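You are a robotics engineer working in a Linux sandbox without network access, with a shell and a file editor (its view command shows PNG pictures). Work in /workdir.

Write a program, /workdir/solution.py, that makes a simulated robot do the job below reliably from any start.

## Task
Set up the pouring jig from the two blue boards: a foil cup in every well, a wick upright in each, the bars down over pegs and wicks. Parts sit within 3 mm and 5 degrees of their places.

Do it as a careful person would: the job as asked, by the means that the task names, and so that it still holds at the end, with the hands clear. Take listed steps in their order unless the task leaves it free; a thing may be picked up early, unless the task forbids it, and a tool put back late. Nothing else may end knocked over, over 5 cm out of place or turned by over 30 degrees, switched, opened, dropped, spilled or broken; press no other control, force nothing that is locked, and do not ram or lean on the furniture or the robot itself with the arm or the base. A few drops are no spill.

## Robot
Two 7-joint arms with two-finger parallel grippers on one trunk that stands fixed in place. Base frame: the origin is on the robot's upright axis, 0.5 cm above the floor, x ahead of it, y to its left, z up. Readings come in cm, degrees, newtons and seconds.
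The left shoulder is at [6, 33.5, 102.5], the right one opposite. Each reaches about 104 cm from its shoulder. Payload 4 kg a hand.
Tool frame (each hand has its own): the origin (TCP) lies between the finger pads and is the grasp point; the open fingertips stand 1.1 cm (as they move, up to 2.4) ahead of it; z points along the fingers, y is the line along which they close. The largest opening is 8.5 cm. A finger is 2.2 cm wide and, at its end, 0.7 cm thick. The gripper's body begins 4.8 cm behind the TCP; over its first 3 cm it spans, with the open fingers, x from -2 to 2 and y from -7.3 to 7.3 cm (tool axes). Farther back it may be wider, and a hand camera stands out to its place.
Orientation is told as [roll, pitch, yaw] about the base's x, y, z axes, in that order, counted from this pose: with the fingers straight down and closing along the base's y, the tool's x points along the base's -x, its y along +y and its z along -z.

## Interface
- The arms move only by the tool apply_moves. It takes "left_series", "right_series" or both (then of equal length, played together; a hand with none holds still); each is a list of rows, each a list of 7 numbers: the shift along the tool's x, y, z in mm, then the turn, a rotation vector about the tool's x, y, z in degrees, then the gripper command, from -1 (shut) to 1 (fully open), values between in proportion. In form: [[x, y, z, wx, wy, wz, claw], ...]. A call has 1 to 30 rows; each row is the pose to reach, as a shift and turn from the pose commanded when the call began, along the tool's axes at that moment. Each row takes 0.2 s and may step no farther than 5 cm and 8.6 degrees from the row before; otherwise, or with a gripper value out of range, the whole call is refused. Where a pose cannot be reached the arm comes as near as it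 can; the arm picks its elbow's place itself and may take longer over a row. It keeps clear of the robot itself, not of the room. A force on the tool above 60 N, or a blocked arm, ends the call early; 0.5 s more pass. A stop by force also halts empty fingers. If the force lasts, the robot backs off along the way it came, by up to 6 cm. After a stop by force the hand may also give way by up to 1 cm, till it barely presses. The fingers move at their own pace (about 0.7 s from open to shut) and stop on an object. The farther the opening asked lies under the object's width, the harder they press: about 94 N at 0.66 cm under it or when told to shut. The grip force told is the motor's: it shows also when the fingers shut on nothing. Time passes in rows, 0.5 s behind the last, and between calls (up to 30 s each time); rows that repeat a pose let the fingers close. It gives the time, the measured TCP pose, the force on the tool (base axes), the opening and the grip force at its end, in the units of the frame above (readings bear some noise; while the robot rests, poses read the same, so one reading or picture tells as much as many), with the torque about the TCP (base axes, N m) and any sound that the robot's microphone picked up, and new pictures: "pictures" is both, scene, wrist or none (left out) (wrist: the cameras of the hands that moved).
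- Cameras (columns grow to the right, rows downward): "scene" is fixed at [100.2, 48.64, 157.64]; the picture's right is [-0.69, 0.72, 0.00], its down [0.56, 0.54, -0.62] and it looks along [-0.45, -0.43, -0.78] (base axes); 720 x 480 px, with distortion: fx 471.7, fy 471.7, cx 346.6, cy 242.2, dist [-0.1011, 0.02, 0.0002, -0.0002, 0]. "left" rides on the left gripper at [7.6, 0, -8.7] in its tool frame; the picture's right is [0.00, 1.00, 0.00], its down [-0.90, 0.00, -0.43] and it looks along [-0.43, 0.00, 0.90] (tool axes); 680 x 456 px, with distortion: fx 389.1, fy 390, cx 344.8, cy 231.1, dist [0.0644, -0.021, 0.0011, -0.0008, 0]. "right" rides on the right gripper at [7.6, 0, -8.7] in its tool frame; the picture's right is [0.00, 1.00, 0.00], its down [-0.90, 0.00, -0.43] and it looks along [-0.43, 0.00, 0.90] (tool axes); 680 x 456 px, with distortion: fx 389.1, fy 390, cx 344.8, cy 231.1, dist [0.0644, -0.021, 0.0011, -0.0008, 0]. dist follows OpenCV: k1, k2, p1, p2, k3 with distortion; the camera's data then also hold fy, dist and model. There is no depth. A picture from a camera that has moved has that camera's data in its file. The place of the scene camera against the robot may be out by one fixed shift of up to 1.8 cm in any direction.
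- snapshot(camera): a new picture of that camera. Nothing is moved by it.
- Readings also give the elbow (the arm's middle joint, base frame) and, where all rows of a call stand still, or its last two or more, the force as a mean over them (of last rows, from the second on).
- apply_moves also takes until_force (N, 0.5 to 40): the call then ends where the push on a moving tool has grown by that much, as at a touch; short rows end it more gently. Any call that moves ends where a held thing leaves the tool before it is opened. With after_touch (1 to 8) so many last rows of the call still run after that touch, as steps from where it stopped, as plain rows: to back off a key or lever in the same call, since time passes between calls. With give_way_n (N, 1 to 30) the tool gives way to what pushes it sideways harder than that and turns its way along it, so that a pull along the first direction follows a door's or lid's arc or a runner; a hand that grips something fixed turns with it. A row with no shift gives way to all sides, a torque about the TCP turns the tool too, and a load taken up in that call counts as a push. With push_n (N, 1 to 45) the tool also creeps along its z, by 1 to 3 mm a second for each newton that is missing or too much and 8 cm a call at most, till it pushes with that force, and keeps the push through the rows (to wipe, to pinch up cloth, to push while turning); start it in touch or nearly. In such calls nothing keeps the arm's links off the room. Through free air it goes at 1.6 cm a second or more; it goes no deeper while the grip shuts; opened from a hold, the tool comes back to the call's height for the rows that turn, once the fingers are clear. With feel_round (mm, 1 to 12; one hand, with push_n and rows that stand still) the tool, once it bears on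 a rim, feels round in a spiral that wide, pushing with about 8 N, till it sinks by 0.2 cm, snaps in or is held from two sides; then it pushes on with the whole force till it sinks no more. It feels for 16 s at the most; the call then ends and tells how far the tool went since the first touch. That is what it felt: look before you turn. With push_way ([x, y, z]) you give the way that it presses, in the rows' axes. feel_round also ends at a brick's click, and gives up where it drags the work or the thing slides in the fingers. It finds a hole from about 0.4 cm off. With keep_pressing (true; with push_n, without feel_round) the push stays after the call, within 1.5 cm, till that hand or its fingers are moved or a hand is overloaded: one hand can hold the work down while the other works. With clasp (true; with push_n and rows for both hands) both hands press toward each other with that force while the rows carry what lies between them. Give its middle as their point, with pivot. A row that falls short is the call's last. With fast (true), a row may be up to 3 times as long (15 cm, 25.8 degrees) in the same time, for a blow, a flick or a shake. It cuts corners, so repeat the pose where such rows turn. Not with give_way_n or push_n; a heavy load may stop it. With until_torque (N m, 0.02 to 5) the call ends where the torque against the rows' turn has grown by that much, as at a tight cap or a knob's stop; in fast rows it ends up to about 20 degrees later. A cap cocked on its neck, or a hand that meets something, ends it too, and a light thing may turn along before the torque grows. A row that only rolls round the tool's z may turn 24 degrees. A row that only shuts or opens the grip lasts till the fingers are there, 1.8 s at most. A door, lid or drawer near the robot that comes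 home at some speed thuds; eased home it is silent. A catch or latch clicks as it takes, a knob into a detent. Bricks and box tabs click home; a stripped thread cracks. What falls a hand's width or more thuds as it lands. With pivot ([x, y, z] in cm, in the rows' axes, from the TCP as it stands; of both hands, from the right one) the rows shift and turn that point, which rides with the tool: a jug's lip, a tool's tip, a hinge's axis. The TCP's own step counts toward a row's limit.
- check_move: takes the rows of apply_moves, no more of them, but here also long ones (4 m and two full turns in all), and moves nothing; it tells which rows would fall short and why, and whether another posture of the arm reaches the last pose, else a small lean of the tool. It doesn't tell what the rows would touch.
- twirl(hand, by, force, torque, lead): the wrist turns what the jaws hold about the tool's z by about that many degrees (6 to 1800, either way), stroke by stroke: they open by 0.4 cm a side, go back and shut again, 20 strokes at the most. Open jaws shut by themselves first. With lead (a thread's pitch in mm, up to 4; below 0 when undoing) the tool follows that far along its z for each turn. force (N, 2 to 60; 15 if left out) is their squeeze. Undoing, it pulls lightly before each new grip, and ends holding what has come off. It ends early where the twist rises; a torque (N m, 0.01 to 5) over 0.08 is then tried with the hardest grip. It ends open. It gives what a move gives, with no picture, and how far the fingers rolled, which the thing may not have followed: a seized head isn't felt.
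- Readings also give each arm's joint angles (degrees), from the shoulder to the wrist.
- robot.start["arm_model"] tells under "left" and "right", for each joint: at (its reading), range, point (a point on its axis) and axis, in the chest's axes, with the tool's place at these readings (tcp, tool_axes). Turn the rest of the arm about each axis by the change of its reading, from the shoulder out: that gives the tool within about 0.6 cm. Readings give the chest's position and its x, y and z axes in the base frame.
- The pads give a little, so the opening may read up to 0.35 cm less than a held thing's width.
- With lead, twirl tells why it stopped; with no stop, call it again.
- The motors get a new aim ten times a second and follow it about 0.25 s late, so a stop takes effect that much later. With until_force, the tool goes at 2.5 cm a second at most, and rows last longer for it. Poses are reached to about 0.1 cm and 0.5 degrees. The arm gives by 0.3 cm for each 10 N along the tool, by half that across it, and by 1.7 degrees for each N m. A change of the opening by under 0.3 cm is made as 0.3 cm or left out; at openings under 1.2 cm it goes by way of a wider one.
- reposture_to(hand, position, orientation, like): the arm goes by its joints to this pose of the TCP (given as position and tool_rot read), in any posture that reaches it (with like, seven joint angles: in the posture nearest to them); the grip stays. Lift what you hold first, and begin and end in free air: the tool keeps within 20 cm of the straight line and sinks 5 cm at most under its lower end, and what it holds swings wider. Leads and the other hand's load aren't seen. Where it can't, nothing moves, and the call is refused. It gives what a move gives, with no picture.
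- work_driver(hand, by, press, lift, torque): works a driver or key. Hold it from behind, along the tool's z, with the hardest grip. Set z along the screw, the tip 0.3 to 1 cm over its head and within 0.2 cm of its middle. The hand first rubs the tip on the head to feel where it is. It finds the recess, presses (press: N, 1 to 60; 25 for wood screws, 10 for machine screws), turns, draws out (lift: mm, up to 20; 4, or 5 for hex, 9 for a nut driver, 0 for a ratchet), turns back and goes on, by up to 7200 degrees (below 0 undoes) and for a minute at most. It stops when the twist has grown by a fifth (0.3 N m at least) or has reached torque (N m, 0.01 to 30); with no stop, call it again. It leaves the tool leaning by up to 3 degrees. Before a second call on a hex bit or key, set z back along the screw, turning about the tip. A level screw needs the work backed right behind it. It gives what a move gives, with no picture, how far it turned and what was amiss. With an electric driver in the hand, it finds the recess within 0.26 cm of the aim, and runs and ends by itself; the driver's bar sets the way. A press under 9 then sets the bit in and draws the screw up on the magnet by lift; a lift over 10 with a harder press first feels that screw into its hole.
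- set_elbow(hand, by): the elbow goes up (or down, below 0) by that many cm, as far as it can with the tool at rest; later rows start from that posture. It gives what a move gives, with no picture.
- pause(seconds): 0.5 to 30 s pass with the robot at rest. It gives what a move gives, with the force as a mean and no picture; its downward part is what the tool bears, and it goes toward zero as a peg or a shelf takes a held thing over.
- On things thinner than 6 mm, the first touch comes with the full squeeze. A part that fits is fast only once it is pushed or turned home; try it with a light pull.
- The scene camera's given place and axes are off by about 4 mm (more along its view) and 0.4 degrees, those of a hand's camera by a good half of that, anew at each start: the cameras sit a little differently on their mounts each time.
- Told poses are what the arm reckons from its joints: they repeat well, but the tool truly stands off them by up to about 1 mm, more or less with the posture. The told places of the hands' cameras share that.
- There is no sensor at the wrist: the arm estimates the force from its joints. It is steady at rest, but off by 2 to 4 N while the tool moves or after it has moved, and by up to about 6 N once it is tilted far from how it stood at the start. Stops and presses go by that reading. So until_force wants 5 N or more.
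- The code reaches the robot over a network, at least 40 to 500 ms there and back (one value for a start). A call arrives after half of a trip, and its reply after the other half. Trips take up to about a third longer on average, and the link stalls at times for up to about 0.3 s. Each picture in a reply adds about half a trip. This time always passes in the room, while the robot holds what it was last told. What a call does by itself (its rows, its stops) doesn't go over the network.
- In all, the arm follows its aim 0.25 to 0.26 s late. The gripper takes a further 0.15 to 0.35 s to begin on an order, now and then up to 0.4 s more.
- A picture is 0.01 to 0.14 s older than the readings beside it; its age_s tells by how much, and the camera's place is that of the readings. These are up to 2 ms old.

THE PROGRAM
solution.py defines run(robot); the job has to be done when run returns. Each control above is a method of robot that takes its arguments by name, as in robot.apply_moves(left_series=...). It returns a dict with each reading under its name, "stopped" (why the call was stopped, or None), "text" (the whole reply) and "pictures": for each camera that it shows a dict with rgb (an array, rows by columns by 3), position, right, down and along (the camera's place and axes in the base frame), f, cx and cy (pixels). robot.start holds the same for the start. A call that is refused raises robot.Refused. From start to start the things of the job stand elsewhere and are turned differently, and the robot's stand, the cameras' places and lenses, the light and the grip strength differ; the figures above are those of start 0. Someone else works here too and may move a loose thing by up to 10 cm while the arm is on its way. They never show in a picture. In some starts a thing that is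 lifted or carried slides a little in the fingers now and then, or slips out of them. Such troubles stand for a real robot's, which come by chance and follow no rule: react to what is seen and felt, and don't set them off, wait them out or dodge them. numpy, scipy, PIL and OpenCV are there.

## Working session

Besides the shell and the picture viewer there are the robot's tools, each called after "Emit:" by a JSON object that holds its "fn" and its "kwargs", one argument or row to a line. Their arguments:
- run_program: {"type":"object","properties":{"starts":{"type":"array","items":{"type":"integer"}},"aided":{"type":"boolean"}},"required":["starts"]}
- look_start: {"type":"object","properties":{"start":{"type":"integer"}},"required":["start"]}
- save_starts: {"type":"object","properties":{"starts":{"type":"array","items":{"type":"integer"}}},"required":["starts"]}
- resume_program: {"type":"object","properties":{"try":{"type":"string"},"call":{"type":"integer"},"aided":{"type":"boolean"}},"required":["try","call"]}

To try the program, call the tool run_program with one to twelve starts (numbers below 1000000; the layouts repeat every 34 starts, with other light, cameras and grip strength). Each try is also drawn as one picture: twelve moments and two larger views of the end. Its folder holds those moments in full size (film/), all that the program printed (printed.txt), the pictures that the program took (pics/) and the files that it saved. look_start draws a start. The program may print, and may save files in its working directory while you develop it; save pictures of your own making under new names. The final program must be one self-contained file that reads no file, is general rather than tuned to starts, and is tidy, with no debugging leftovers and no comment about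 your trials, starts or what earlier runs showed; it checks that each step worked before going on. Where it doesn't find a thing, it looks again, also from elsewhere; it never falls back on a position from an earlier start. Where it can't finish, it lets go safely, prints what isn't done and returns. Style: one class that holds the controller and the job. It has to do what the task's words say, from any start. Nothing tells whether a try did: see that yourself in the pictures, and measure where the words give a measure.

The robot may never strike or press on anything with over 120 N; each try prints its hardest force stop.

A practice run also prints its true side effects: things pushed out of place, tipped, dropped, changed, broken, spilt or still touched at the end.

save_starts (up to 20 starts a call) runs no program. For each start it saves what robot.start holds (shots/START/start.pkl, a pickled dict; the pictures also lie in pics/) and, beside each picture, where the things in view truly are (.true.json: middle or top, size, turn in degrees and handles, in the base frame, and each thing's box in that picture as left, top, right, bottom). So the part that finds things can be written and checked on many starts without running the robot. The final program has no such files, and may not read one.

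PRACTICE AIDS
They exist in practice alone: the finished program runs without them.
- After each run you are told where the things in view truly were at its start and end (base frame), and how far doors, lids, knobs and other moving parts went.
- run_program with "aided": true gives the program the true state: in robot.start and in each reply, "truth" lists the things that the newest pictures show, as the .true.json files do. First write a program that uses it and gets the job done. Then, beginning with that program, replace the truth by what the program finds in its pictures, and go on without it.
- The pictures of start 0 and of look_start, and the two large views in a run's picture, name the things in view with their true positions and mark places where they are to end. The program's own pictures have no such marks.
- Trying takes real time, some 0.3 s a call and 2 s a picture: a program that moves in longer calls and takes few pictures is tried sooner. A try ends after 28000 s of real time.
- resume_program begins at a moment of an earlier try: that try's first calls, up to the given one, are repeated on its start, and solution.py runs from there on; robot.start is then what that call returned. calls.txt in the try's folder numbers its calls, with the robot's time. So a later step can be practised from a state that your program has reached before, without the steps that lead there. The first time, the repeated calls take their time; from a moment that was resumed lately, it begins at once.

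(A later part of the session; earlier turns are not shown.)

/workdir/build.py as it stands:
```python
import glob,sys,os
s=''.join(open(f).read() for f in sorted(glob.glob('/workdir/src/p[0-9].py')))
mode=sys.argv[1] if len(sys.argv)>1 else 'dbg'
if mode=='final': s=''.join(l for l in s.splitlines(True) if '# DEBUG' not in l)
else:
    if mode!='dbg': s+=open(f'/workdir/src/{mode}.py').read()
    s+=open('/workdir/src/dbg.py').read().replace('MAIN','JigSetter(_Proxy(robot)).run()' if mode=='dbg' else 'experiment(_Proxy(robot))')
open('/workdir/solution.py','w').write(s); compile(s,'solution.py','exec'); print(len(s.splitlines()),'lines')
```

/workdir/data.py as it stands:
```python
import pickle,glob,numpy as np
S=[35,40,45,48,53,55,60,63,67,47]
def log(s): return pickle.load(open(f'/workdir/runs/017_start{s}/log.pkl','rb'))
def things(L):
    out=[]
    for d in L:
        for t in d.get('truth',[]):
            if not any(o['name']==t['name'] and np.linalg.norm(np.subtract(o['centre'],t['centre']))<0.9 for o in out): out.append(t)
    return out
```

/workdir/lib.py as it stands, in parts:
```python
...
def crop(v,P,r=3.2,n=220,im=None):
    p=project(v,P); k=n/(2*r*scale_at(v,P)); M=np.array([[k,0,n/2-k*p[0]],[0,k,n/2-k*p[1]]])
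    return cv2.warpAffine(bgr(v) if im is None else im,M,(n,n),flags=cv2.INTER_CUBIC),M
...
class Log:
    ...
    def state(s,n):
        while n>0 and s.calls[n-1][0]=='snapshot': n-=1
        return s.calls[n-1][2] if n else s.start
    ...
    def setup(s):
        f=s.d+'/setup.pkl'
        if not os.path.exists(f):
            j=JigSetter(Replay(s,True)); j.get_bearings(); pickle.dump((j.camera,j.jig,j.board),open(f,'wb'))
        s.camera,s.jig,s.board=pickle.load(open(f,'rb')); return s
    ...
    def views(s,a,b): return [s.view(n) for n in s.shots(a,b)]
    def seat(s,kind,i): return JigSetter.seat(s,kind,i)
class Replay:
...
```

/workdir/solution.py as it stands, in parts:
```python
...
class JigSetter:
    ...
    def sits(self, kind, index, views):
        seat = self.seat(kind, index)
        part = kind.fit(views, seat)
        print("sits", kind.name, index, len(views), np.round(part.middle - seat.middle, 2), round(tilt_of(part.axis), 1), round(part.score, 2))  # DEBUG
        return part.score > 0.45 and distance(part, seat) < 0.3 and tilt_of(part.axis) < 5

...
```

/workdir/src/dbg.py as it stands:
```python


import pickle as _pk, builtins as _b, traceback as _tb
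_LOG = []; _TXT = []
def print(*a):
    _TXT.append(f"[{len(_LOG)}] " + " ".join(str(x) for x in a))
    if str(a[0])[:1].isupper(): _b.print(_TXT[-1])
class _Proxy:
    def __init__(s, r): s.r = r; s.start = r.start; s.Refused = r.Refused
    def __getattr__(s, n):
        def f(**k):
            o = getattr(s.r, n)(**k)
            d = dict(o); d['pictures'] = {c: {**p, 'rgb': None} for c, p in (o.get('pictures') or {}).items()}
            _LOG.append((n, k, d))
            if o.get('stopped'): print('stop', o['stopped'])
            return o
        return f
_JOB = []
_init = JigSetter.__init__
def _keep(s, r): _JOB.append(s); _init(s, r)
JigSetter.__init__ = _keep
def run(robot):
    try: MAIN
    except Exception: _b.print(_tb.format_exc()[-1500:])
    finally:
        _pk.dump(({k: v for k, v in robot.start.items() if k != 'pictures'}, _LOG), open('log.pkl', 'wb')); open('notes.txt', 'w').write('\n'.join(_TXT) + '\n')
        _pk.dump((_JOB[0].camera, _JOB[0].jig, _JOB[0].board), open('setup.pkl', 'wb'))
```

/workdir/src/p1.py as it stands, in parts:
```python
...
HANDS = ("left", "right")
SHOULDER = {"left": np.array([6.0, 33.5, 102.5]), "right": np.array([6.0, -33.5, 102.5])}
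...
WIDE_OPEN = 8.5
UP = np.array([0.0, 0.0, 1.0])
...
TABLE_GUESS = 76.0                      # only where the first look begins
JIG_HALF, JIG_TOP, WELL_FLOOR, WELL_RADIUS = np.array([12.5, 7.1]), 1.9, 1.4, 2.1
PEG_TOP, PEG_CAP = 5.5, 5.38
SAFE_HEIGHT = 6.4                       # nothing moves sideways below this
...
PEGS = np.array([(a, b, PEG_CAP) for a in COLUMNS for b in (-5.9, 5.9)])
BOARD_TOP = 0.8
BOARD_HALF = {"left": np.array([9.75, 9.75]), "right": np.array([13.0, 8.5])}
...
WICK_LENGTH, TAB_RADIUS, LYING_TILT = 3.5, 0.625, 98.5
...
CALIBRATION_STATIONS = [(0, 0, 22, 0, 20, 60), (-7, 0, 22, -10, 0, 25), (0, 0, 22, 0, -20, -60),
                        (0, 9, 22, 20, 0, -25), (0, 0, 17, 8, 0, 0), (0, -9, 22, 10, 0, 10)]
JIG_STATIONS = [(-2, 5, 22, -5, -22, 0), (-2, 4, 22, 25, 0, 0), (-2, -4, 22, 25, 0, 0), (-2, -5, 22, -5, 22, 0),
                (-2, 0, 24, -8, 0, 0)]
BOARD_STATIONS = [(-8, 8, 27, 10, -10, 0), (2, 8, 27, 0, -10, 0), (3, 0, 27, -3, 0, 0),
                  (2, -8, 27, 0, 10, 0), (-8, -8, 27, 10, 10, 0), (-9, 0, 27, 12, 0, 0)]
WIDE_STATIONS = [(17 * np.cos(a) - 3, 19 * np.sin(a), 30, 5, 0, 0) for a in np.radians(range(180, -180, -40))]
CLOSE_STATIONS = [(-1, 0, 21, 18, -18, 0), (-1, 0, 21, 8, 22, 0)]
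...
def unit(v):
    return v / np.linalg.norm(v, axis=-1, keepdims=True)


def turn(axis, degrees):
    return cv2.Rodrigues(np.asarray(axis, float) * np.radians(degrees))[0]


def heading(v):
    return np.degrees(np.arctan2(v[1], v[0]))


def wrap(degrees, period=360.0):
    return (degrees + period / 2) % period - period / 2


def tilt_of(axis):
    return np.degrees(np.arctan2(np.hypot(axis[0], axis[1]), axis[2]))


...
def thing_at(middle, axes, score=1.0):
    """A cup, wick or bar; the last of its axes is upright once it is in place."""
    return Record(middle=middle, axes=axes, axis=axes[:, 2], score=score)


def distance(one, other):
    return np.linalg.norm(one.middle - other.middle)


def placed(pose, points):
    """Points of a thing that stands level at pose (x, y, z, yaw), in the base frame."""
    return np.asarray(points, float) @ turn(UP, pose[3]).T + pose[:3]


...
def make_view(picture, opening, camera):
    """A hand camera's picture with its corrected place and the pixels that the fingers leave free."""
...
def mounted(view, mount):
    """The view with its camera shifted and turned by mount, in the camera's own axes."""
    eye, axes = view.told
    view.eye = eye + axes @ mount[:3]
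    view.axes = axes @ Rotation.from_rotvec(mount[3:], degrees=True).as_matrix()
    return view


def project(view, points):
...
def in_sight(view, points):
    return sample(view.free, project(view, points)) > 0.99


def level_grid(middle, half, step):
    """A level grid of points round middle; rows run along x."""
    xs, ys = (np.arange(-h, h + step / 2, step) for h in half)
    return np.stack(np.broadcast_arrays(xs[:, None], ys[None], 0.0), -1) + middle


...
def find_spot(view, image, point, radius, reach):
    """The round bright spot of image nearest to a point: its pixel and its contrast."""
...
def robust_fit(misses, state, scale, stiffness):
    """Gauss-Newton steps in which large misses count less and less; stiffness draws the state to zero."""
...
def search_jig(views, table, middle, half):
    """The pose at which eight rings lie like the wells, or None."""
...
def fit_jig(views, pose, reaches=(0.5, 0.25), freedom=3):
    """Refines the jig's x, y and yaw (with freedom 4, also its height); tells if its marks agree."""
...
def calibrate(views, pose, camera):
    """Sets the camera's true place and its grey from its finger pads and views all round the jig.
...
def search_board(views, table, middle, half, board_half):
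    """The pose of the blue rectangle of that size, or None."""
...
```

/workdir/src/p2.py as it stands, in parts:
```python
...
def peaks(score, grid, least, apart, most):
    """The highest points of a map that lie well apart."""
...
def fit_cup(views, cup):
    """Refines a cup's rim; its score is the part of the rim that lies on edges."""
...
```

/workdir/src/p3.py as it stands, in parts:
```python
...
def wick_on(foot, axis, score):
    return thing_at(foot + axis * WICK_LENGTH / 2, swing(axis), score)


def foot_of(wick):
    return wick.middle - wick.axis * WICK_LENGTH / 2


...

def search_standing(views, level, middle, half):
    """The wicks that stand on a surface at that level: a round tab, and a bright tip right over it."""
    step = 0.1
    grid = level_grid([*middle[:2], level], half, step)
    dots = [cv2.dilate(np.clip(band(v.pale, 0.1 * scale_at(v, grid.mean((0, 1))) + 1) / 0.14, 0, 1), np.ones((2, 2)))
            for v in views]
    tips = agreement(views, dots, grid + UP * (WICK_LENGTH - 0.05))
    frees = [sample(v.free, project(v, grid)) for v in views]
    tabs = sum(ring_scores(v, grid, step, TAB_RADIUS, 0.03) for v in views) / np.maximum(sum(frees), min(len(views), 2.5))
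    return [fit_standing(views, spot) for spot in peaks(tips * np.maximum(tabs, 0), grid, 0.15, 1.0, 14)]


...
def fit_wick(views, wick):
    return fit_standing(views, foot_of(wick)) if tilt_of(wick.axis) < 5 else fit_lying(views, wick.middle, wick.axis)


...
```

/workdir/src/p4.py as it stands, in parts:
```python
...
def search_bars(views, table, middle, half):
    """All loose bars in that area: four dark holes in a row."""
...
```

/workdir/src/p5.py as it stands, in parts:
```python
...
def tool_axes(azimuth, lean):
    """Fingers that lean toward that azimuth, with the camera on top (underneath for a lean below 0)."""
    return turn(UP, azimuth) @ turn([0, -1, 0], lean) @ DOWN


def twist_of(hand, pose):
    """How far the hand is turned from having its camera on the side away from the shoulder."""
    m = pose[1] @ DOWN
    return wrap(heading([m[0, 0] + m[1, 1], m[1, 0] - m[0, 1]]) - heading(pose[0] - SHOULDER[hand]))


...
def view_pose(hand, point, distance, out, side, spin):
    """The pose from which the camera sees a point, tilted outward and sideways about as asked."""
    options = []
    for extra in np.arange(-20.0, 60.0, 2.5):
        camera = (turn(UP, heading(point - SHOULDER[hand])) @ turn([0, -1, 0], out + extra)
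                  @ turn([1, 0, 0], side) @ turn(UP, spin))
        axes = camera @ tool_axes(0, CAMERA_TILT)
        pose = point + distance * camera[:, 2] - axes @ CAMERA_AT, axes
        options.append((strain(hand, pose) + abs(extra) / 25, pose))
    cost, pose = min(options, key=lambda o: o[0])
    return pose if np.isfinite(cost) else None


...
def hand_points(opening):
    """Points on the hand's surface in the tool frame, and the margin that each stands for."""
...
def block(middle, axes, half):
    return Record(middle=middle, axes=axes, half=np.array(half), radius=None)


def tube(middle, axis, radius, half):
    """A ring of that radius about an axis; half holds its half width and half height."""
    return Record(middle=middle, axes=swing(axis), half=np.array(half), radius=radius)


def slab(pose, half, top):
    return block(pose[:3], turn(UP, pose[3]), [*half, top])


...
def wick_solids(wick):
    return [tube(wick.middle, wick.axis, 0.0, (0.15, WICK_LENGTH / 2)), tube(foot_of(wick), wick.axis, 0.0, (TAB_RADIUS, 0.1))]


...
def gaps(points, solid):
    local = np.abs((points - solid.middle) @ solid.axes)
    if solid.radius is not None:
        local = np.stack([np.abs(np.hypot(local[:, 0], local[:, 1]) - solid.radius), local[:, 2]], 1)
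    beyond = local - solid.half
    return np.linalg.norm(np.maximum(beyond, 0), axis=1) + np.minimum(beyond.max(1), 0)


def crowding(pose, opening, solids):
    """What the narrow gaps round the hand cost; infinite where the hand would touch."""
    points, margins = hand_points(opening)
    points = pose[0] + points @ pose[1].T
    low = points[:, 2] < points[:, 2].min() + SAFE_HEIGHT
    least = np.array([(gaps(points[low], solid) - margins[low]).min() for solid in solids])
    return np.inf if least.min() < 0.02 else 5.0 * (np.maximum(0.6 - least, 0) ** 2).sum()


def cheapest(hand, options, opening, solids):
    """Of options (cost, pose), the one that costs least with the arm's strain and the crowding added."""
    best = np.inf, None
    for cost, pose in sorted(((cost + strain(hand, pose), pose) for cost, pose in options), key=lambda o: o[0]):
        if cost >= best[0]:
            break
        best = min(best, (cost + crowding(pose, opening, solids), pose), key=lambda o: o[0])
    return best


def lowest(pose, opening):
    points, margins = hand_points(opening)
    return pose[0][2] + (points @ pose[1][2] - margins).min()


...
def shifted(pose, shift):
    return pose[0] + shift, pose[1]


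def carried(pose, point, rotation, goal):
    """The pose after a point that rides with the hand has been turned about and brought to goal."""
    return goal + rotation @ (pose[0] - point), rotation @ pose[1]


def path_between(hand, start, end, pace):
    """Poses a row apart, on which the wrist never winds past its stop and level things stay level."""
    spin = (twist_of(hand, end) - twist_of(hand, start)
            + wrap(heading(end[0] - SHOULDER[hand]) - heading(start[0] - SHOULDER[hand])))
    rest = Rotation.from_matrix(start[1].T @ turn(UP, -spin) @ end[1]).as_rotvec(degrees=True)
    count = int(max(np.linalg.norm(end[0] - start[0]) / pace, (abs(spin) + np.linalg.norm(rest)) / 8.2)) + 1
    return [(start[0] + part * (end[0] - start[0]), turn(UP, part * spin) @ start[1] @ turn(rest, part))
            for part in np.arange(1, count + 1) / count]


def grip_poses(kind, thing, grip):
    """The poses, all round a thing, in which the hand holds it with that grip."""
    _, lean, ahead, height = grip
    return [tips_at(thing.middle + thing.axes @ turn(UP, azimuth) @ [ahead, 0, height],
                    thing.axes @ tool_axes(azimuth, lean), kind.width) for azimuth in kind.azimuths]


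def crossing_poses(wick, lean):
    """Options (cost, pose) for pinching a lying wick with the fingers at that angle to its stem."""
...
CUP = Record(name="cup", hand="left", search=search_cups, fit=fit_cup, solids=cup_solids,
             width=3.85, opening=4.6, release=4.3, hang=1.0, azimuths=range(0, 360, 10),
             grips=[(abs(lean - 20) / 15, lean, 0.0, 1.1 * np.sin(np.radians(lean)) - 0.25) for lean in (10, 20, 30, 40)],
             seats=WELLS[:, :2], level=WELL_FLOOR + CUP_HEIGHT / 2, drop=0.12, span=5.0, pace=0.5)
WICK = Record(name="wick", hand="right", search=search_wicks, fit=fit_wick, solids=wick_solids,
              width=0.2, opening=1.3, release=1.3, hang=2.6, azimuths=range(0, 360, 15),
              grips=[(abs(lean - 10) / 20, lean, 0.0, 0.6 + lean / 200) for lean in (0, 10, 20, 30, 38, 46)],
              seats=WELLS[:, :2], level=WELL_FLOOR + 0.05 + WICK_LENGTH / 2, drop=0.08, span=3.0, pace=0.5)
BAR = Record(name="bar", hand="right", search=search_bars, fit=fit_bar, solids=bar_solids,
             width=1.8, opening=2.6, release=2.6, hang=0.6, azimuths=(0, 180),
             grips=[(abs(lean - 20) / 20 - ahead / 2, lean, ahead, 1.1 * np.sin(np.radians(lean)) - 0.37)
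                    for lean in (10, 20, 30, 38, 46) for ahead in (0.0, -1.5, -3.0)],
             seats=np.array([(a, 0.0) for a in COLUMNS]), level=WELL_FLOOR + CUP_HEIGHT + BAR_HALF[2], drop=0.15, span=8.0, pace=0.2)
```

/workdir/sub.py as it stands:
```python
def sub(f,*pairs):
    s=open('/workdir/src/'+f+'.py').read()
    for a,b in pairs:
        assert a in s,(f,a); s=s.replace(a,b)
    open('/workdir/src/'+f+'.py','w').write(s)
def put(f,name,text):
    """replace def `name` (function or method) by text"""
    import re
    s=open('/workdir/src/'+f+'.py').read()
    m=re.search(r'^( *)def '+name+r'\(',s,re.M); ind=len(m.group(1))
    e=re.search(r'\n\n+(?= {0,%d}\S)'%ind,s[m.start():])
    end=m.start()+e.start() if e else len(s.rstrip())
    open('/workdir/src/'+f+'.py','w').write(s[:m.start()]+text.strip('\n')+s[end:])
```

```bash
cd /workdir && cp -r src src_v1 && cat > src/p6.py <<'E'


class JigSetter:
    """The controller and the job. One arm works at a time; a step that did not work raises RuntimeError."""

    def __init__(self, robot):
        self.robot, self.state = robot, robot.start
        self.arms = {hand: self.new_arm(hand) for hand in HANDS}
        self.arm = self.arms["left"]
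        self.table = TABLE_GUESS
        self.board = {}
        self.loose = {kind.name: [] for kind in KINDS}
        self.seated = {kind.name: {} for kind in KINDS}
        self.held = None
        self.failed = []

    def new_arm(self, hand):
        """What is kept of an arm: its orders, its camera, and the jig's pose as that camera sees it."""
        picture, (position, axes) = self.robot.snapshot(camera=hand)["pictures"][hand], self.pose(hand)
        own = np.stack([picture[k] for k in ("right", "down", "along")], 1)
        camera = Record(told=((picture["position"] - position) @ axes, axes.T @ own), mount=np.zeros(6), grey=0.0)
        return Record(hand=hand, aim=(position, axes), opening=WIDE_OPEN, camera=camera, jig=None)

    # ------------------------------------------------------------ moving

    def reading(self, name, hand=None):
        return self.state[f"{hand or self.arm.hand}_{name}"]

    def pose(self, hand=None):
        turned = Rotation.from_euler("xyz", self.reading("tool_rot", hand), degrees=True).as_matrix()
        return np.array(self.reading("position", hand), float), turned @ np.diag([-1.0, 1.0, -1.0])

    def arrived(self):
        (position, axes), (aim, aim_axes) = self.pose(), self.arm.aim
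        return np.linalg.norm(position - aim) < 0.2 and np.linalg.norm(axes - aim_axes) < 0.025

    def send(self, poses, **options):
        position, axes = self.arm.aim
        rows = [[*(10 * (p - position) @ axes), *Rotation.from_matrix(axes.T @ a).as_rotvec(degrees=True),
                 2 * self.arm.opening / WIDE_OPEN - 1] for p, a in poses]
        self.state = self.robot.apply_moves(**{self.arm.hand + "_series": np.array(rows).tolist()}, **options)
        self.arm.aim = self.pose() if self.state["stopped"] else poses[-1]

    def follow(self, poses, **options):
        """Runs the hand through these poses, one a row; tells whether it got to the last."""
        for first in range(0, len(poses), 21):
            self.send(poses[first:first + 21], **options)
            if not self.arrived():
                self.send([self.arm.aim] * 2)
            if self.state["stopped"] or not self.arrived():
                self.arm.aim = self.pose()
                return False
        return True

    def path(self, *legs):
        """The rows from the present pose through these legs (pose, cm a row), with one more to settle."""
        poses = [self.arm.aim]
        for pose, pace in legs:
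            poses += path_between(self.arm.hand, poses[-1], pose, pace)
        return poses[1:] + poses[-1:]

    def raised(self, pose):
        """The pose, lifted till the hand and what it holds are over the pegs."""
        floor = self.table + SAFE_HEIGHT + (self.held.kind.hang if self.held else 0.0)
        return shifted(pose, UP * max(floor - lowest(pose, 2.0), 0.0))

    def travel(self, pose):
        """Goes to a pose, or right over it, without ever coming below the safe height."""
        for _ in range(2):
            there = self.follow([self.raised(p) for p in self.path((self.raised(pose), 3.0 if self.held else 4.0))])
            self.check_hold()
            if there:
                return
        raise RuntimeError(f"the {self.arm.hand} hand did not get where it was sent")

    def rise(self):
        for _ in range(2):
            if self.follow(self.path((self.raised(self.arm.aim), 1.2))):
                return

    def grip(self, opening):
        self.arm.opening = opening
        self.follow([self.arm.aim])

    def park(self):
        shoulder = SHOULDER[self.arm.hand]
        azimuth = 40 * np.sign(shoulder[1])
        self.travel((shoulder + turn(UP, azimuth) @ [50, 0, 6], tool_axes(azimuth, 5)))

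    def use(self, hand):
        """Makes that arm the one at work, with the other out of its way."""
        if hand != self.arm.hand:
            self.park()
            self.arm = self.arms[hand]
        if self.arm.jig is not None:
            self.table = self.arm.jig[2]

    # ------------------------------------------------------------ looking

    def picture(self):
        picture = self.robot.snapshot(camera=self.arm.hand)["pictures"][self.arm.hand]
        return make_view(picture, self.reading("gripper_width"), self.arm.camera)

    def look(self, middle, stations):
        """Pictures of a place from stations (aim outward, aim to the left, distance, tilts, spin)."""
        self.arm.opening = self.arm.opening if self.held else WIDE_OPEN
        middle, views = np.array([*middle[:2], self.table + 1.5]), []
        outward = turn(UP, heading(middle - SHOULDER[self.arm.hand]))
        for ahead, aside, *station in stations:
            pose = view_pose(self.arm.hand, middle + outward @ [ahead, aside, 0], *station)
            if pose is not None:
                with suppress(RuntimeError):
                    self.travel(pose)
                views.append(self.picture())
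        if not views:
            raise RuntimeError(f"a place is too far for the {self.arm.hand} camera")
        return views

    def find_jig(self, views):
        """Searches these views for the jig, then looks at it from right above."""
        pose = search_jig(views, self.table, (66, 0), (30, 45))
        if pose is not None:
            views = self.look(pose, [(-3, 0, 30, 0, 0, 0), (-3, 0, 28, 12, 15, 0)])
            pose = search_jig(views[:1], self.table, pose, (24, 24))
        if pose is None:
            raise RuntimeError("the jig is not in sight")
        return pose, views

    def get_bearings(self):
        """Finds the table, the jig and the boards, and learns how each camera truly sits."""
        over = {}
        for hand in HANDS:
            self.use(hand)
            over[hand] = self.look([62, 0.8 * SHOULDER[hand][1]], [(0, 0, 44, 0, 0, 0)])
        for hand in reversed(HANDS):
            self.use(hand)
            pose, views = self.find_jig(over["left"] + over["right"])
            self.arm.jig = calibrate(views + self.look(pose, CALIBRATION_STATIONS), pose, self.arm.camera)
            if self.arm.jig is None:
                raise RuntimeError("the pictures of the jig do not agree")
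            self.table = self.arm.jig[2]
        views = [mounted(view, self.arms[hand].camera.mount) for hand in HANDS for view in over[hand]]
        for hand in HANDS:
            self.board[hand] = search_board(views, self.table, (64, SHOULDER[hand][1]), (32, 45), BOARD_HALF[hand])
            if self.board[hand] is None:
                raise RuntimeError("a blue board is not in sight")

    def track_jig(self, views):
        """Brings the jig's pose up to date; where it has been moved, finds it anew and tells so."""
        before = self.arm.jig
        pose, found = fit_jig(views, before)
        moved = not found
        if moved:
            pose, views = self.find_jig(self.look(before, [(-3, 0, 40, 0, 0, 0)]))
            pose, found = fit_jig(views, np.r_[pose[:2], before[2], pose[3]], (0.8, 0.5, 0.25))
            pose[3] = before[3] + wrap(pose[3] - before[3], 180)
        if not found:
            raise RuntimeError("the jig is not in sight")
        self.arm.jig = pose
        return moved

    def seat(self, kind, index):
        """A part of that kind as it is to end up."""
        return thing_at(placed(self.arm.jig, [*kind.seats[index], kind.level]), turn(UP, self.arm.jig[3] + 90))

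    def empty(self, kind):
        return [index for index in range(len(kind.seats)) if index not in self.seated[kind.name]]

    def inspect(self):
        """Looks at the jig from all sides, and notes which seats hold a part that sits right."""
        views = self.look(self.arm.jig, JIG_STATIONS)
        if self.track_jig(views):
            views = self.look(self.arm.jig, JIG_STATIONS)
        for kind in reversed(KINDS):
            for index in range(len(kind.seats)):
                self.check_seat(kind, index, views)
        return views

    def check_seat(self, kind, index, views):
        """Notes and tells whether a part sits right in that seat."""
        seat = self.seat(kind, index)
        covered = kind is WICK and index // 2 in self.seated["bar"]
        part = fit_tip(views, seat) if covered else kind.fit(views, seat)
        print("sits", kind.name, index, len(views), np.round(part.middle - seat.middle, 2), round(tilt_of(part.axis), 1), round(part.score, 2))  # DEBUG
        self.seated[kind.name].pop(index, None)
        if part.score > (0.42 if views[1:] else 0.25) and distance(part, seat) < 0.28 and tilt_of(part.axis) < 5:
            self.seated[kind.name][index] = part
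        return index in self.seated[kind.name]

    def survey(self, kind, views):
        """Finds the loose parts on and round the board and the jig; looks farther where some are missing."""
        board, jig = self.board[kind.hand], self.arm.jig
        views = views + self.look(board, BOARD_STATIONS)
        for wider in (False, True):
            if wider:
                views = views + self.look(board, WIDE_STATIONS)
            found = kind.search(views, self.table, (board + jig) / 2, np.abs(board - jig)[:2] / 2 + 22 + 8 * wider)
            self.loose[kind.name] = [
                part for part in found
                if min(gaps(part.middle[None], solid)[0] for solid in self.furniture()[1:]) < 11 + 7 * wider
                and all(distance(part, other) > 1.2 for other in self.seated[kind.name].values())]
            print("survey", kind.name, [(np.round(p.middle, 1).tolist(), round(tilt_of(p.axis)), round(float(p.score), 2)) for p in self.loose[kind.name]])  # DEBUG
            if sum(part.score > 0.75 for part in self.loose[kind.name]) >= len(self.empty(kind)):
                break
        if kind is WICK:
            self.loose["bar"] = search_bars(views, self.table, board, (24, 24))

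    # ------------------------------------------------------------ choosing grasps

    def furniture(self):
        """The table, the jig and the two boards."""
        jig = self.arm.jig
        return [block(jig[:3] - 10 * UP, np.eye(3), (200, 200, 10)), slab(jig, JIG_HALF, JIG_TOP)] + [
            slab(np.r_[pose[:2], self.table, pose[3]], BOARD_HALF[side], BOARD_TOP) for side, pose in self.board.items()]

    def obstacles(self, but):
        """The pegs, and all parts but one."""
        solids = [tube(peg, UP, 0.0, (0.25, PEG_TOP)) for peg in placed(self.arm.jig, PEGS * [1, 1, 0])]
        for kind in KINDS:
            for part in self.loose[kind.name] + list(self.seated[kind.name].values()):
                if part is not but:
                    solids += kind.solids(part)
        return solids

    def failures_at(self, point):
        return [axes for position, axes in self.failed if np.linalg.norm((point - position)[:2]) < 2.5]

    def doubt(self, pose):
        """What it costs to try a grasp again that is like one that failed."""
        return sum(2.0 * max(1 - np.linalg.norm(pose[1] - axes), 0) for axes in self.failures_at(pose[0]))

    def best_pose(self, kind, part, grip, opening, solids):
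        options = [(self.doubt(pose), pose) for pose in grip_poses(kind, part, grip)]
        return cheapest(self.arm.hand, options, opening, solids)

    def plan_transfer(self, kind, part, goal):
        """The best poses in which to take a part and to set it down at goal, or None."""
        solids, plans = self.furniture() + self.obstacles(part), []
        for grip in kind.grips:
            take_cost, take = self.best_pose(kind, part, grip, kind.opening, solids)
            put_cost, put = self.best_pose(kind, goal, grip, kind.release, solids)
            plans.append((grip[0] + take_cost + put_cost, (take, put)))
        return least(plans)[1]

    def free_spots(self, but):
        """Places on the right board that are far from all else."""
        board = np.r_[self.board["right"][:2], self.table, self.board["right"][3]]
        spots = placed(board, level_grid([0, 0, BOARD_TOP], BOARD_HALF["right"] - 3, 0.5).reshape(-1, 3))
        room = np.min([gaps(spots + 1.5 * UP, solid) for solid in self.obstacles(but)], 0)
        return peaks(room, spots, min(4.0, room.max() - 0.1), 5.0, 4)

    def plan_righting(self, wick):
        """Poses in which to take a lying wick and stand it up, or else to lay it down handier; or None."""
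        hand, solids = self.arm.hand, self.furniture() + self.obstacles(wick)
        spots, foot, plans = self.free_spots(wick), foot_of(wick), []
        for lean in np.r_[np.arange(20, 150, 7.5), -np.arange(20, 150, 7.5)]:
            options = [(cost + self.doubt(pose), pose) for cost, pose in crossing_poses(wick, lean)]
            if tilt_of(-options[0][1][1][:, 2]) > 62:
                continue
            take_cost, take = cheapest(hand, options, WICK.opening, solids + wick_solids(wick)[1:])
            if take is None:
                continue
            upright = wick.axes.T @ take[1]
            options = []
            for spot, azimuth in product(spots, range(0, 360, 15)):
                for slant in (0, 10, 20):
                    rotation = turn(UP, azimuth) @ turn(upright[:, 1], -slant * np.sign(lean)) @ wick.axes.T
                    goal = spot + UP * (0.15 + TAB_RADIUS * np.sin(np.radians(slant)))
                    options.append(((slant / 20) ** 2 + (abs(lean) - slant) / 30, carried(take, foot, rotation, goal)))
                rotation = turn(UP, azimuth) @ turn(unit(np.cross(UP, wick.axis)), LYING_TILT - tilt_of(wick.axis))
                awry = abs(wrap(heading(-rotation @ wick.axis) - heading(spot - SHOULDER[hand])))
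                options.append((5 + awry / 30, carried(take, wick.middle, rotation, spot + 0.7 * UP)))
            put_cost, put = cheapest(hand, options, WICK.release, solids)
            plans.append((take_cost + put_cost, (take, put)))
        print("righting", round(least(plans)[0], 1), [(round(tilt_of(-p[1][:, 2])), round(twist_of(hand, p))) for p in least(plans)[1] or []])  # DEBUG
        return least(plans)[1]

    # ------------------------------------------------------------ taking and placing

    def measure(self, kind, part):
        """Brings a part's place up to date from close by; gives the views."""
        views = self.look(part.middle, CLOSE_STATIONS)
        found = [p for p in kind.search(views, self.table, part.middle, (kind.span, kind.span)) if distance(p, part) < 1.5]
        if not found:
            raise RuntimeError(f"a {kind.name} is not where it was seen")
        vars(part).update(vars(max(found, key=lambda p: p.score - distance(p, part) / 3)))
        return views

    def approach(self, kind, part, views, pose):
        """Goes over a part, makes sure that it is still there, and gives the grasp as all views have it."""
        self.travel(pose)
        view = self.picture()
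        again = kind.fit([view], part)
        print("approach", kind.name, np.round(part.middle, 2), round(part.score, 2), np.round(again.middle - part.middle, 2), round(again.score, 2), round(tilt_of(-pose[1][:, 2])))  # DEBUG
        if again.score < 0.5 or distance(again, part) > 0.6:
            raise RuntimeError(f"a {kind.name} has been moved")
        shift = kind.fit(views + [view], part).middle - part.middle
        part.middle = part.middle + shift
        return shifted(pose, shift)

    def take(self, kind, part, pose):
        """Goes down round a part, grips it and lifts it. Close over a surface, the fingers first feel for it."""
        closing, fingers = pose[1][:, 1], pose[0] + hand_points(0.0)[0] @ pose[1].T
        flat = kind is WICK and min(gaps(fingers, solid).min() for solid in self.furniture()) < 0.35
        near = shifted(pose, 1.5 * (UP - closing[2] * closing))
        self.grip(kind.opening)
        reached = self.follow(self.path((self.raised(near), 1.0), (near, 0.5), (pose, 0.3)), until_force=8)
        if flat and self.pose()[0][2] < pose[0][2] + 0.2:
            if not (reached and self.follow(self.path((shifted(pose, -0.6 * UP), 0.08)), until_force=6)):
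                self.follow(self.path((shifted(self.arm.aim, 0.1 * UP), 0.3)))
        elif not reached:
            raise RuntimeError(f"something is in the way beside a {kind.name}")
        self.close_on(kind)
        self.held = Record(kind=kind, part=part, taken=self.arm.aim)
        self.rise()
        self.check_hold()

    def close_on(self, kind):
        """Grips a part. On a foil cup the fingers come in by tiny steps, only till they feel it."""
        if kind is not CUP:
            return self.grip(max(kind.width - 0.6, 0.0))
        for opening in (3.84, 3.79, 3.74, 3.69, 3.64):
            if self.arm.opening < opening + 0.35:
                self.grip(opening + 0.4)
            self.grip(opening)
            if self.reading("grip_force") > 0.35:
                return
        raise RuntimeError("the fingers found no cup")

    def check_hold(self):
        if self.held:
            kind = self.held.kind
            if "left the" in (self.state["stopped"] or "") or not 0.4 < self.reading("gripper_width") / kind.width < 2:
                self.held = None
                raise RuntimeError(f"the {kind.name} is not in the fingers")

    def put(self, pose):
        """Lowers what is held to that pose, lets go and rises clear."""
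        kind = self.held.kind
        path = self.path((self.raised(pose), 0.5), (self.raised(pose), 0.5), (shifted(pose, 0.8 * UP), kind.pace), (pose, 0.2))
        reached = self.follow(path, until_force=8)
        self.check_hold()
        if not reached and self.pose()[0][2] > pose[0][2] + 0.4:
            raise RuntimeError(f"a {kind.name} caught on something on its way down")
        self.held = None
        self.grip(kind.release)
        self.rise()

    def fetch(self, kind, part, plan):
        """Takes a part as plan() says and carries it over the pose that it gives for setting it down."""
        self.failed.append((part.middle, np.zeros((3, 3))))
        views = self.measure(kind, part)
        poses = plan()
        if poses is None:
            raise RuntimeError(f"no grasp reaches a {kind.name}")
        self.failed[-1] = part.middle, poses[0][1]
        self.take(kind, part, self.approach(kind, part, views, poses[0]))
        self.travel(poses[1])
        return poses[1]

    def transfer(self, kind, part, index):
        """Brings a part to that seat."""
        planned = self.seat(kind, index)
        pose = self.fetch(kind, part, lambda: self.plan_transfer(kind, part, planned))
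        self.loose[kind.name] = [p for p in self.loose[kind.name] if p is not part]
        self.seated[kind.name] = {i: p for i, p in self.seated[kind.name].items() if p is not part}
        view = self.picture()
        print("held", kind.name, np.round(riding(part, self.held.taken, self.pose()).middle, 2).tolist(), np.round(riding(part, self.held.taken, self.pose()).axes, 4).tolist())  # DEBUG
        if self.track_jig([view]):
            raise RuntimeError("the jig has been moved")
        seat = self.seat(kind, index)
        self.put(carried(pose, planned.middle, seat.axes @ planned.axes.T, seat.middle + kind.drop * UP))
        self.grip(WIDE_OPEN)
        if not self.check_seat(kind, index, [self.picture()]):
            raise RuntimeError(f"a {kind.name} does not seem to sit right")
        self.failed.pop()

    def stand_up(self, wick):
        """Stands a lying wick up on the board, or lays it down so that this can be done."""
        pose = self.fetch(WICK, wick, lambda: self.plan_righting(wick))
        after = riding(wick, self.held.taken, pose)
        self.put(pose)
        self.failed.pop()
        vars(wick).update(vars(wick_on(foot_of(after), UP if tilt_of(after.axis) < 30 else after.axis, 1.0)))

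    def let_go(self):
        """Puts back what the hand still holds, and leaves it open over the pegs."""
        if not self.held and self.arm.opening < WIDE_OPEN:
            self.grip(self.arm.opening + 0.4)
        self.rise()
        if self.held:
            with suppress(RuntimeError):
                self.travel(self.held.taken)
                self.put(shifted(self.held.taken, 0.1 * UP))
        if self.held:
            kind, self.held = self.held.kind, None
            self.grip(kind.release)
        self.rise()

    # ------------------------------------------------------------ the job

    def serve(self, kind, index):
        """Fills a seat with the handiest part; tells whether there was one that this arm can bring there.

        The arm of the other side, which is called on for seats out of reach, may also shift a seated part.
        """
        seat, jig = self.seat(kind, index), self.furniture()[1]

        def bother(part):
            return (len(self.failures_at(part.middle)) + (tilt_of(part.axis) > 10) + 30 * max(0.82 - part.score, 0)
                    - 5 * (gaps(part.middle[None], jig)[0] < 2.5) + min(distance(part, seat), 5) - part.score / 2)
        spare = [] if self.arm.hand == kind.hand else list(self.seated[kind.name].values())
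        for part in sorted(self.loose[kind.name], key=bother) + spare:
            if len(self.failures_at(part.middle)) > 3:
                continue
            for _ in range(3):
                if kind is WICK and tilt_of(part.axis) > 10 and self.plan_righting(part):
                    self.stand_up(part)
            if (kind is not WICK or tilt_of(part.axis) < 10) and self.plan_transfer(kind, part, seat):
                self.transfer(kind, part, index)
                return True
        return False

    def fill(self, kind):
        """Serves the empty seats: first where a loose part is near, then from far to near. Tells if all were."""
        def order(index):
            seat = self.seat(kind, index)
            return (min([distance(part, seat) for part in self.loose[kind.name]] + [4.0]),
                    -np.linalg.norm(seat.middle - SHOULDER[self.arm.hand]))
        return all([self.serve(kind, index) for index in sorted(self.empty(kind), key=order)])

    def work(self):
        """Inspects the jig and fills its lowest unfinished layer, over and over, till all is seen to sit right."""
        most, setbacks, helping = 0, 0, False
        while setbacks < 7:
            try:
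                views = self.inspect()
                kind = next((kind for kind in KINDS if self.empty(kind)), None)
                if kind is None:
                    return
                count = sum(len(seats) for seats in self.seated.values())
                most, setbacks = max(most, count), 0 if count > most else setbacks
                if (self.arm.hand == kind.hand) == helping:
                    self.use(HANDS[self.arm.hand == "left"])
                    views = self.inspect()
                self.survey(kind, views)
                helping = not self.fill(kind) and not helping
            except RuntimeError as mishap:
                print(f"Looking again: {mishap}.")
                self.let_go()
            setbacks += 1

    def run(self):
        try:
            self.get_bearings()
            self.work()
        except (RuntimeError, self.robot.Refused) as trouble:
            print(f"Giving up: {trouble}.")
            self.let_go()
        self.park()
        for kind in KINDS:
            if self.empty(kind):
                print(f"Not done: {len(self.empty(kind))} of the {len(kind.seats)} {kind.name}s are not in place.")


def run(robot):
    JigSetter(robot).run()
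E
python3 - <<'E'
from sub import *
sub('p5',('''def cheapest(hand''','''def least(options):
    """The cheapest of options (cost, what); what is None where all cost infinitely much."""
    return min([(np.inf, None)] + options, key=lambda option: option[0])


def cheapest(hand'''),
('''    least = np.array([(gaps(points[low], solid) - margins[low]).min() for solid in solids])
    return np.inf if least.min() < 0.02 else 5.0 * (np.maximum(0.6 - least, 0) ** 2).sum()''',
'''    room = np.array([(gaps(points[low], solid) - margins[low]).min() for solid in solids])
    return np.inf if room.min() < 0.02 else 5.0 * (np.maximum(0.6 - room, 0) ** 2).sum()'''),
("best = min(best, (cost + crowding(pose, opening, solids), pose), key=lambda o: o[0])","best = least([best, (cost + crowding(pose, opening, solids), pose)])"),
('''    cost, pose = min(options, key=lambda o: o[0])
    return pose if np.isfinite(cost) else None''','''    return least(options)[1]'''),
('''def path_between(''','''def riding(part, before, after):
    """A held part after the hand has gone from one pose to another."""
    return thing_at(*carried((part.middle, part.axes), before[0], after[1] @ before[1].T, after[0]))


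def path_between('''),
("drop=0.15, span=8.0, pace=0.2)","drop=0.15, span=8.0, pace=0.2)\nKINDS = (CUP, WICK, BAR)"))
sub('p3',('''def search_standing(''','''def fit_tip(views, wick):
    """Refines an upright wick of which only the end shows; the score is the part of it that agrees."""
    tip = wick.middle + UP * (WICK_LENGTH / 2 - 0.05)
    spots = [find_spot(view, view.pale, tip, 0.13, 0.35) for view in views]

    def misses(x):
        return np.concatenate([project(view, tip + [*x, 0]) - pixel for view, (pixel, _) in zip(views, spots)])
    shift = robust_fit(misses, np.zeros(2), 1.0, 0.5)
    agree = (np.linalg.norm(misses(shift).reshape(-1, 2), axis=1) < 3) & [bright > 0.03 for _, bright in spots]
    return thing_at(wick.middle + [*shift, 0], wick.axes, agree.sum() / max(sum(in_sight(v, tip) for v in views), 2))


def search_standing('''))
sub('dbg',("_pk.dump((_JOB[0].camera, _JOB[0].jig, _JOB[0].board)","_pk.dump(({h: a.camera for h, a in _JOB[0].arms.items()}, {h: a.jig for h, a in _JOB[0].arms.items()}, _JOB[0].board)"))
E
sed -i 's/    def seat(s,kind,i): return JigSetter.seat(s,kind,i)/    def seat(s,kind,i,h=None): s.arm=Record(jig=s.jig[h or kind.hand]); return JigSetter.seat(s,kind,i)/' lib.py
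cat > t9.py <<'E'
from lib import *
for d,(a,b),(c,e) in (('018_start40',(514,523),(234,243)),):
    L=Log(d).setup()
    for rng in ((a,b),(c,e),(410,419)):
        V=L.views(*rng); print(len(V))
        for i in range(8):
            s=L.seat(WICK,i); p=fit_tip(V,s); q=fit_wick(V,s); c=L.seat(CUP,i,'right'); r=fit_cup(V,c)
            print(i,(p.middle-s.middle)[:2],round(p.score,2),(q.middle-s.middle)[:2],round(q.score,2),'cup',r.middle-c.middle,round(r.score,2))
    V=L.views(a,b)
    cv2.imwrite('v.png',np.vstack([np.hstack([crop(v,L.seat(WICK,i).middle+[0,0,1],2.2,200)[0] for v in V]) for i in (0,3,6)]))
E
python3 t9.py
```

```text
5
0 [0.13 0.  ] 1.0 [0.11 0.04] 0.49 cup [ 0.1   0.01 -0.  ] 0.65
1 [0.15 0.07] 1.0 [0.15 0.07] 0.49 cup [0.1  0.07 0.01] 0.66
2 [0.1  0.02] 1.0 [0.1  0.01] 0.41 cup [ 0.01  0.03 -0.  ] 0.69
3 [0.08 0.04] 1.0 [0.08 0.01] 0.46 cup [ 0.16  0.01 -0.  ] 0.68
4 [ 0. -0.] 0.8 [-0.01 -0.01] 0.47 cup [ 0.09 -0.   -0.03] 0.7
5 [ 0.04 -0.02] 1.0 [ 0.04 -0.01] 0.44 cup [ 0.12 -0.01 -0.01] 0.69
6 [ 0.04 -0.05] 1.0 [ 0.02 -0.04] 0.61 cup [ 0.06  0.05 -0.09] 0.73
7 [ 0.11 -0.04] 1.0 [ 0.13 -0.05] 0.48 cup [ 0.04 -0.03 -0.03] 0.7
5
0 [0.1  0.31] 0.2 [0.06 0.09] 0.14 cup [ 0.06  0.02 -0.01] 1.0
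1 [-0.14  0.07] 0.2 [0.09 0.12] 0.25 cup [0.04 0.07 0.02] 1.0
2 [-0.2  -0.21] 0.4 [0.25 0.06] 0.19 cup [-0.03  0.1  -0.01] 1.0
3 [ 0.01 -0.33] 0.2 [-0.13  0.1 ] 0.16 cup [0.08 0.01 0.02] 1.0
4 [-0.01 -0.19] 0.2 [0.09 0.03] 0.22 cup [0.06 0.01 0.  ] 0.98
5 [-0.24  0.02] 0.0 [-0.01  0.12] 0.18 cup [ 0.09 -0.01  0.02] 1.0
6 [ 0.11 -0.01] 0.33 [ 0.04 -0.04] 0.23 cup [0.03 0.07 0.  ] 0.97
7 [0.27 0.26] 0.0 [0.14 0.05] 0.21 cup [-0.12  0.01  0.02] 1.0
5
0 [-0.2  -0.07] 0.2 [0.1  0.01] 0.66 cup [ 0.05  0.03 -0.02] 1.0
1 [0.14 0.1 ] 0.6 [0.13 0.06] 0.67 cup [ 0.04  0.08 -0.  ] 1.0
2 [0.   0.12] 0.4 [0.05 0.05] 0.63 cup [-0.03  0.06 -0.02] 1.0
3 [-0.01  0.18] 0.4 [0.03 0.05] 0.7 cup [ 0.09  0.03 -0.  ] 1.0
4 [-0.06 -0.06] 0.2 [-0.05  0.  ] 0.57 cup [ 0.05  0.02 -0.01] 0.99
5 [-0.21  0.2 ] 0.4 [-0.01  0.01] 0.59 cup [ 0.07  0.01 -0.  ] 1.0
6 [-0.   -0.09] 0.33 [-0.01 -0.04] 0.74 cup [ 0.02  0.07 -0.02] 0.98
7 [0.01 0.05] 0.4 [ 0.07 -0.02] 0.66 cup [-0.   -0.01 -0.01] 1.0
```

View /workdir/v.png

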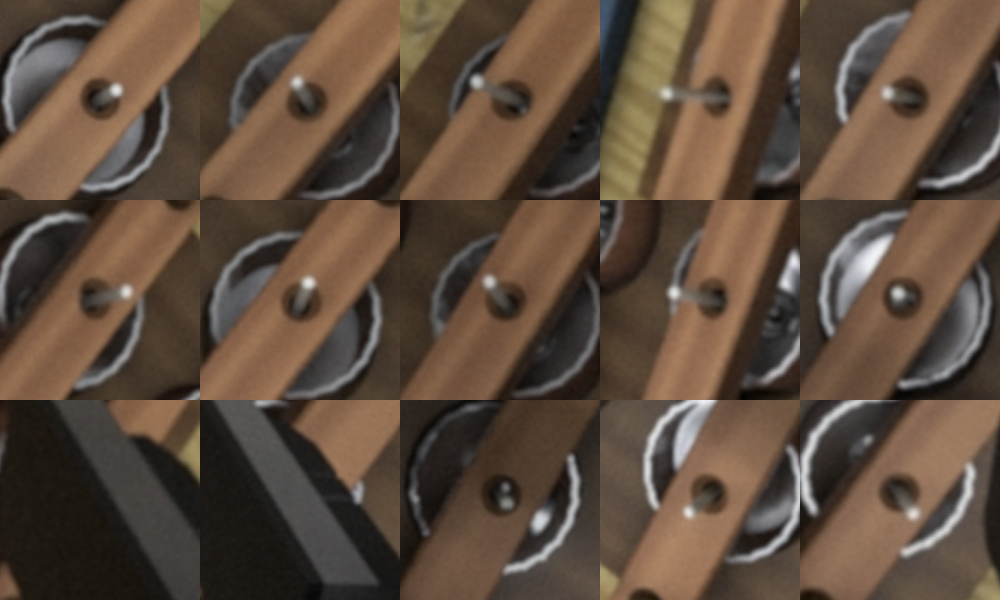

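```bash
cd /workdir && python3 build.py
```

```text
1340 lines
```

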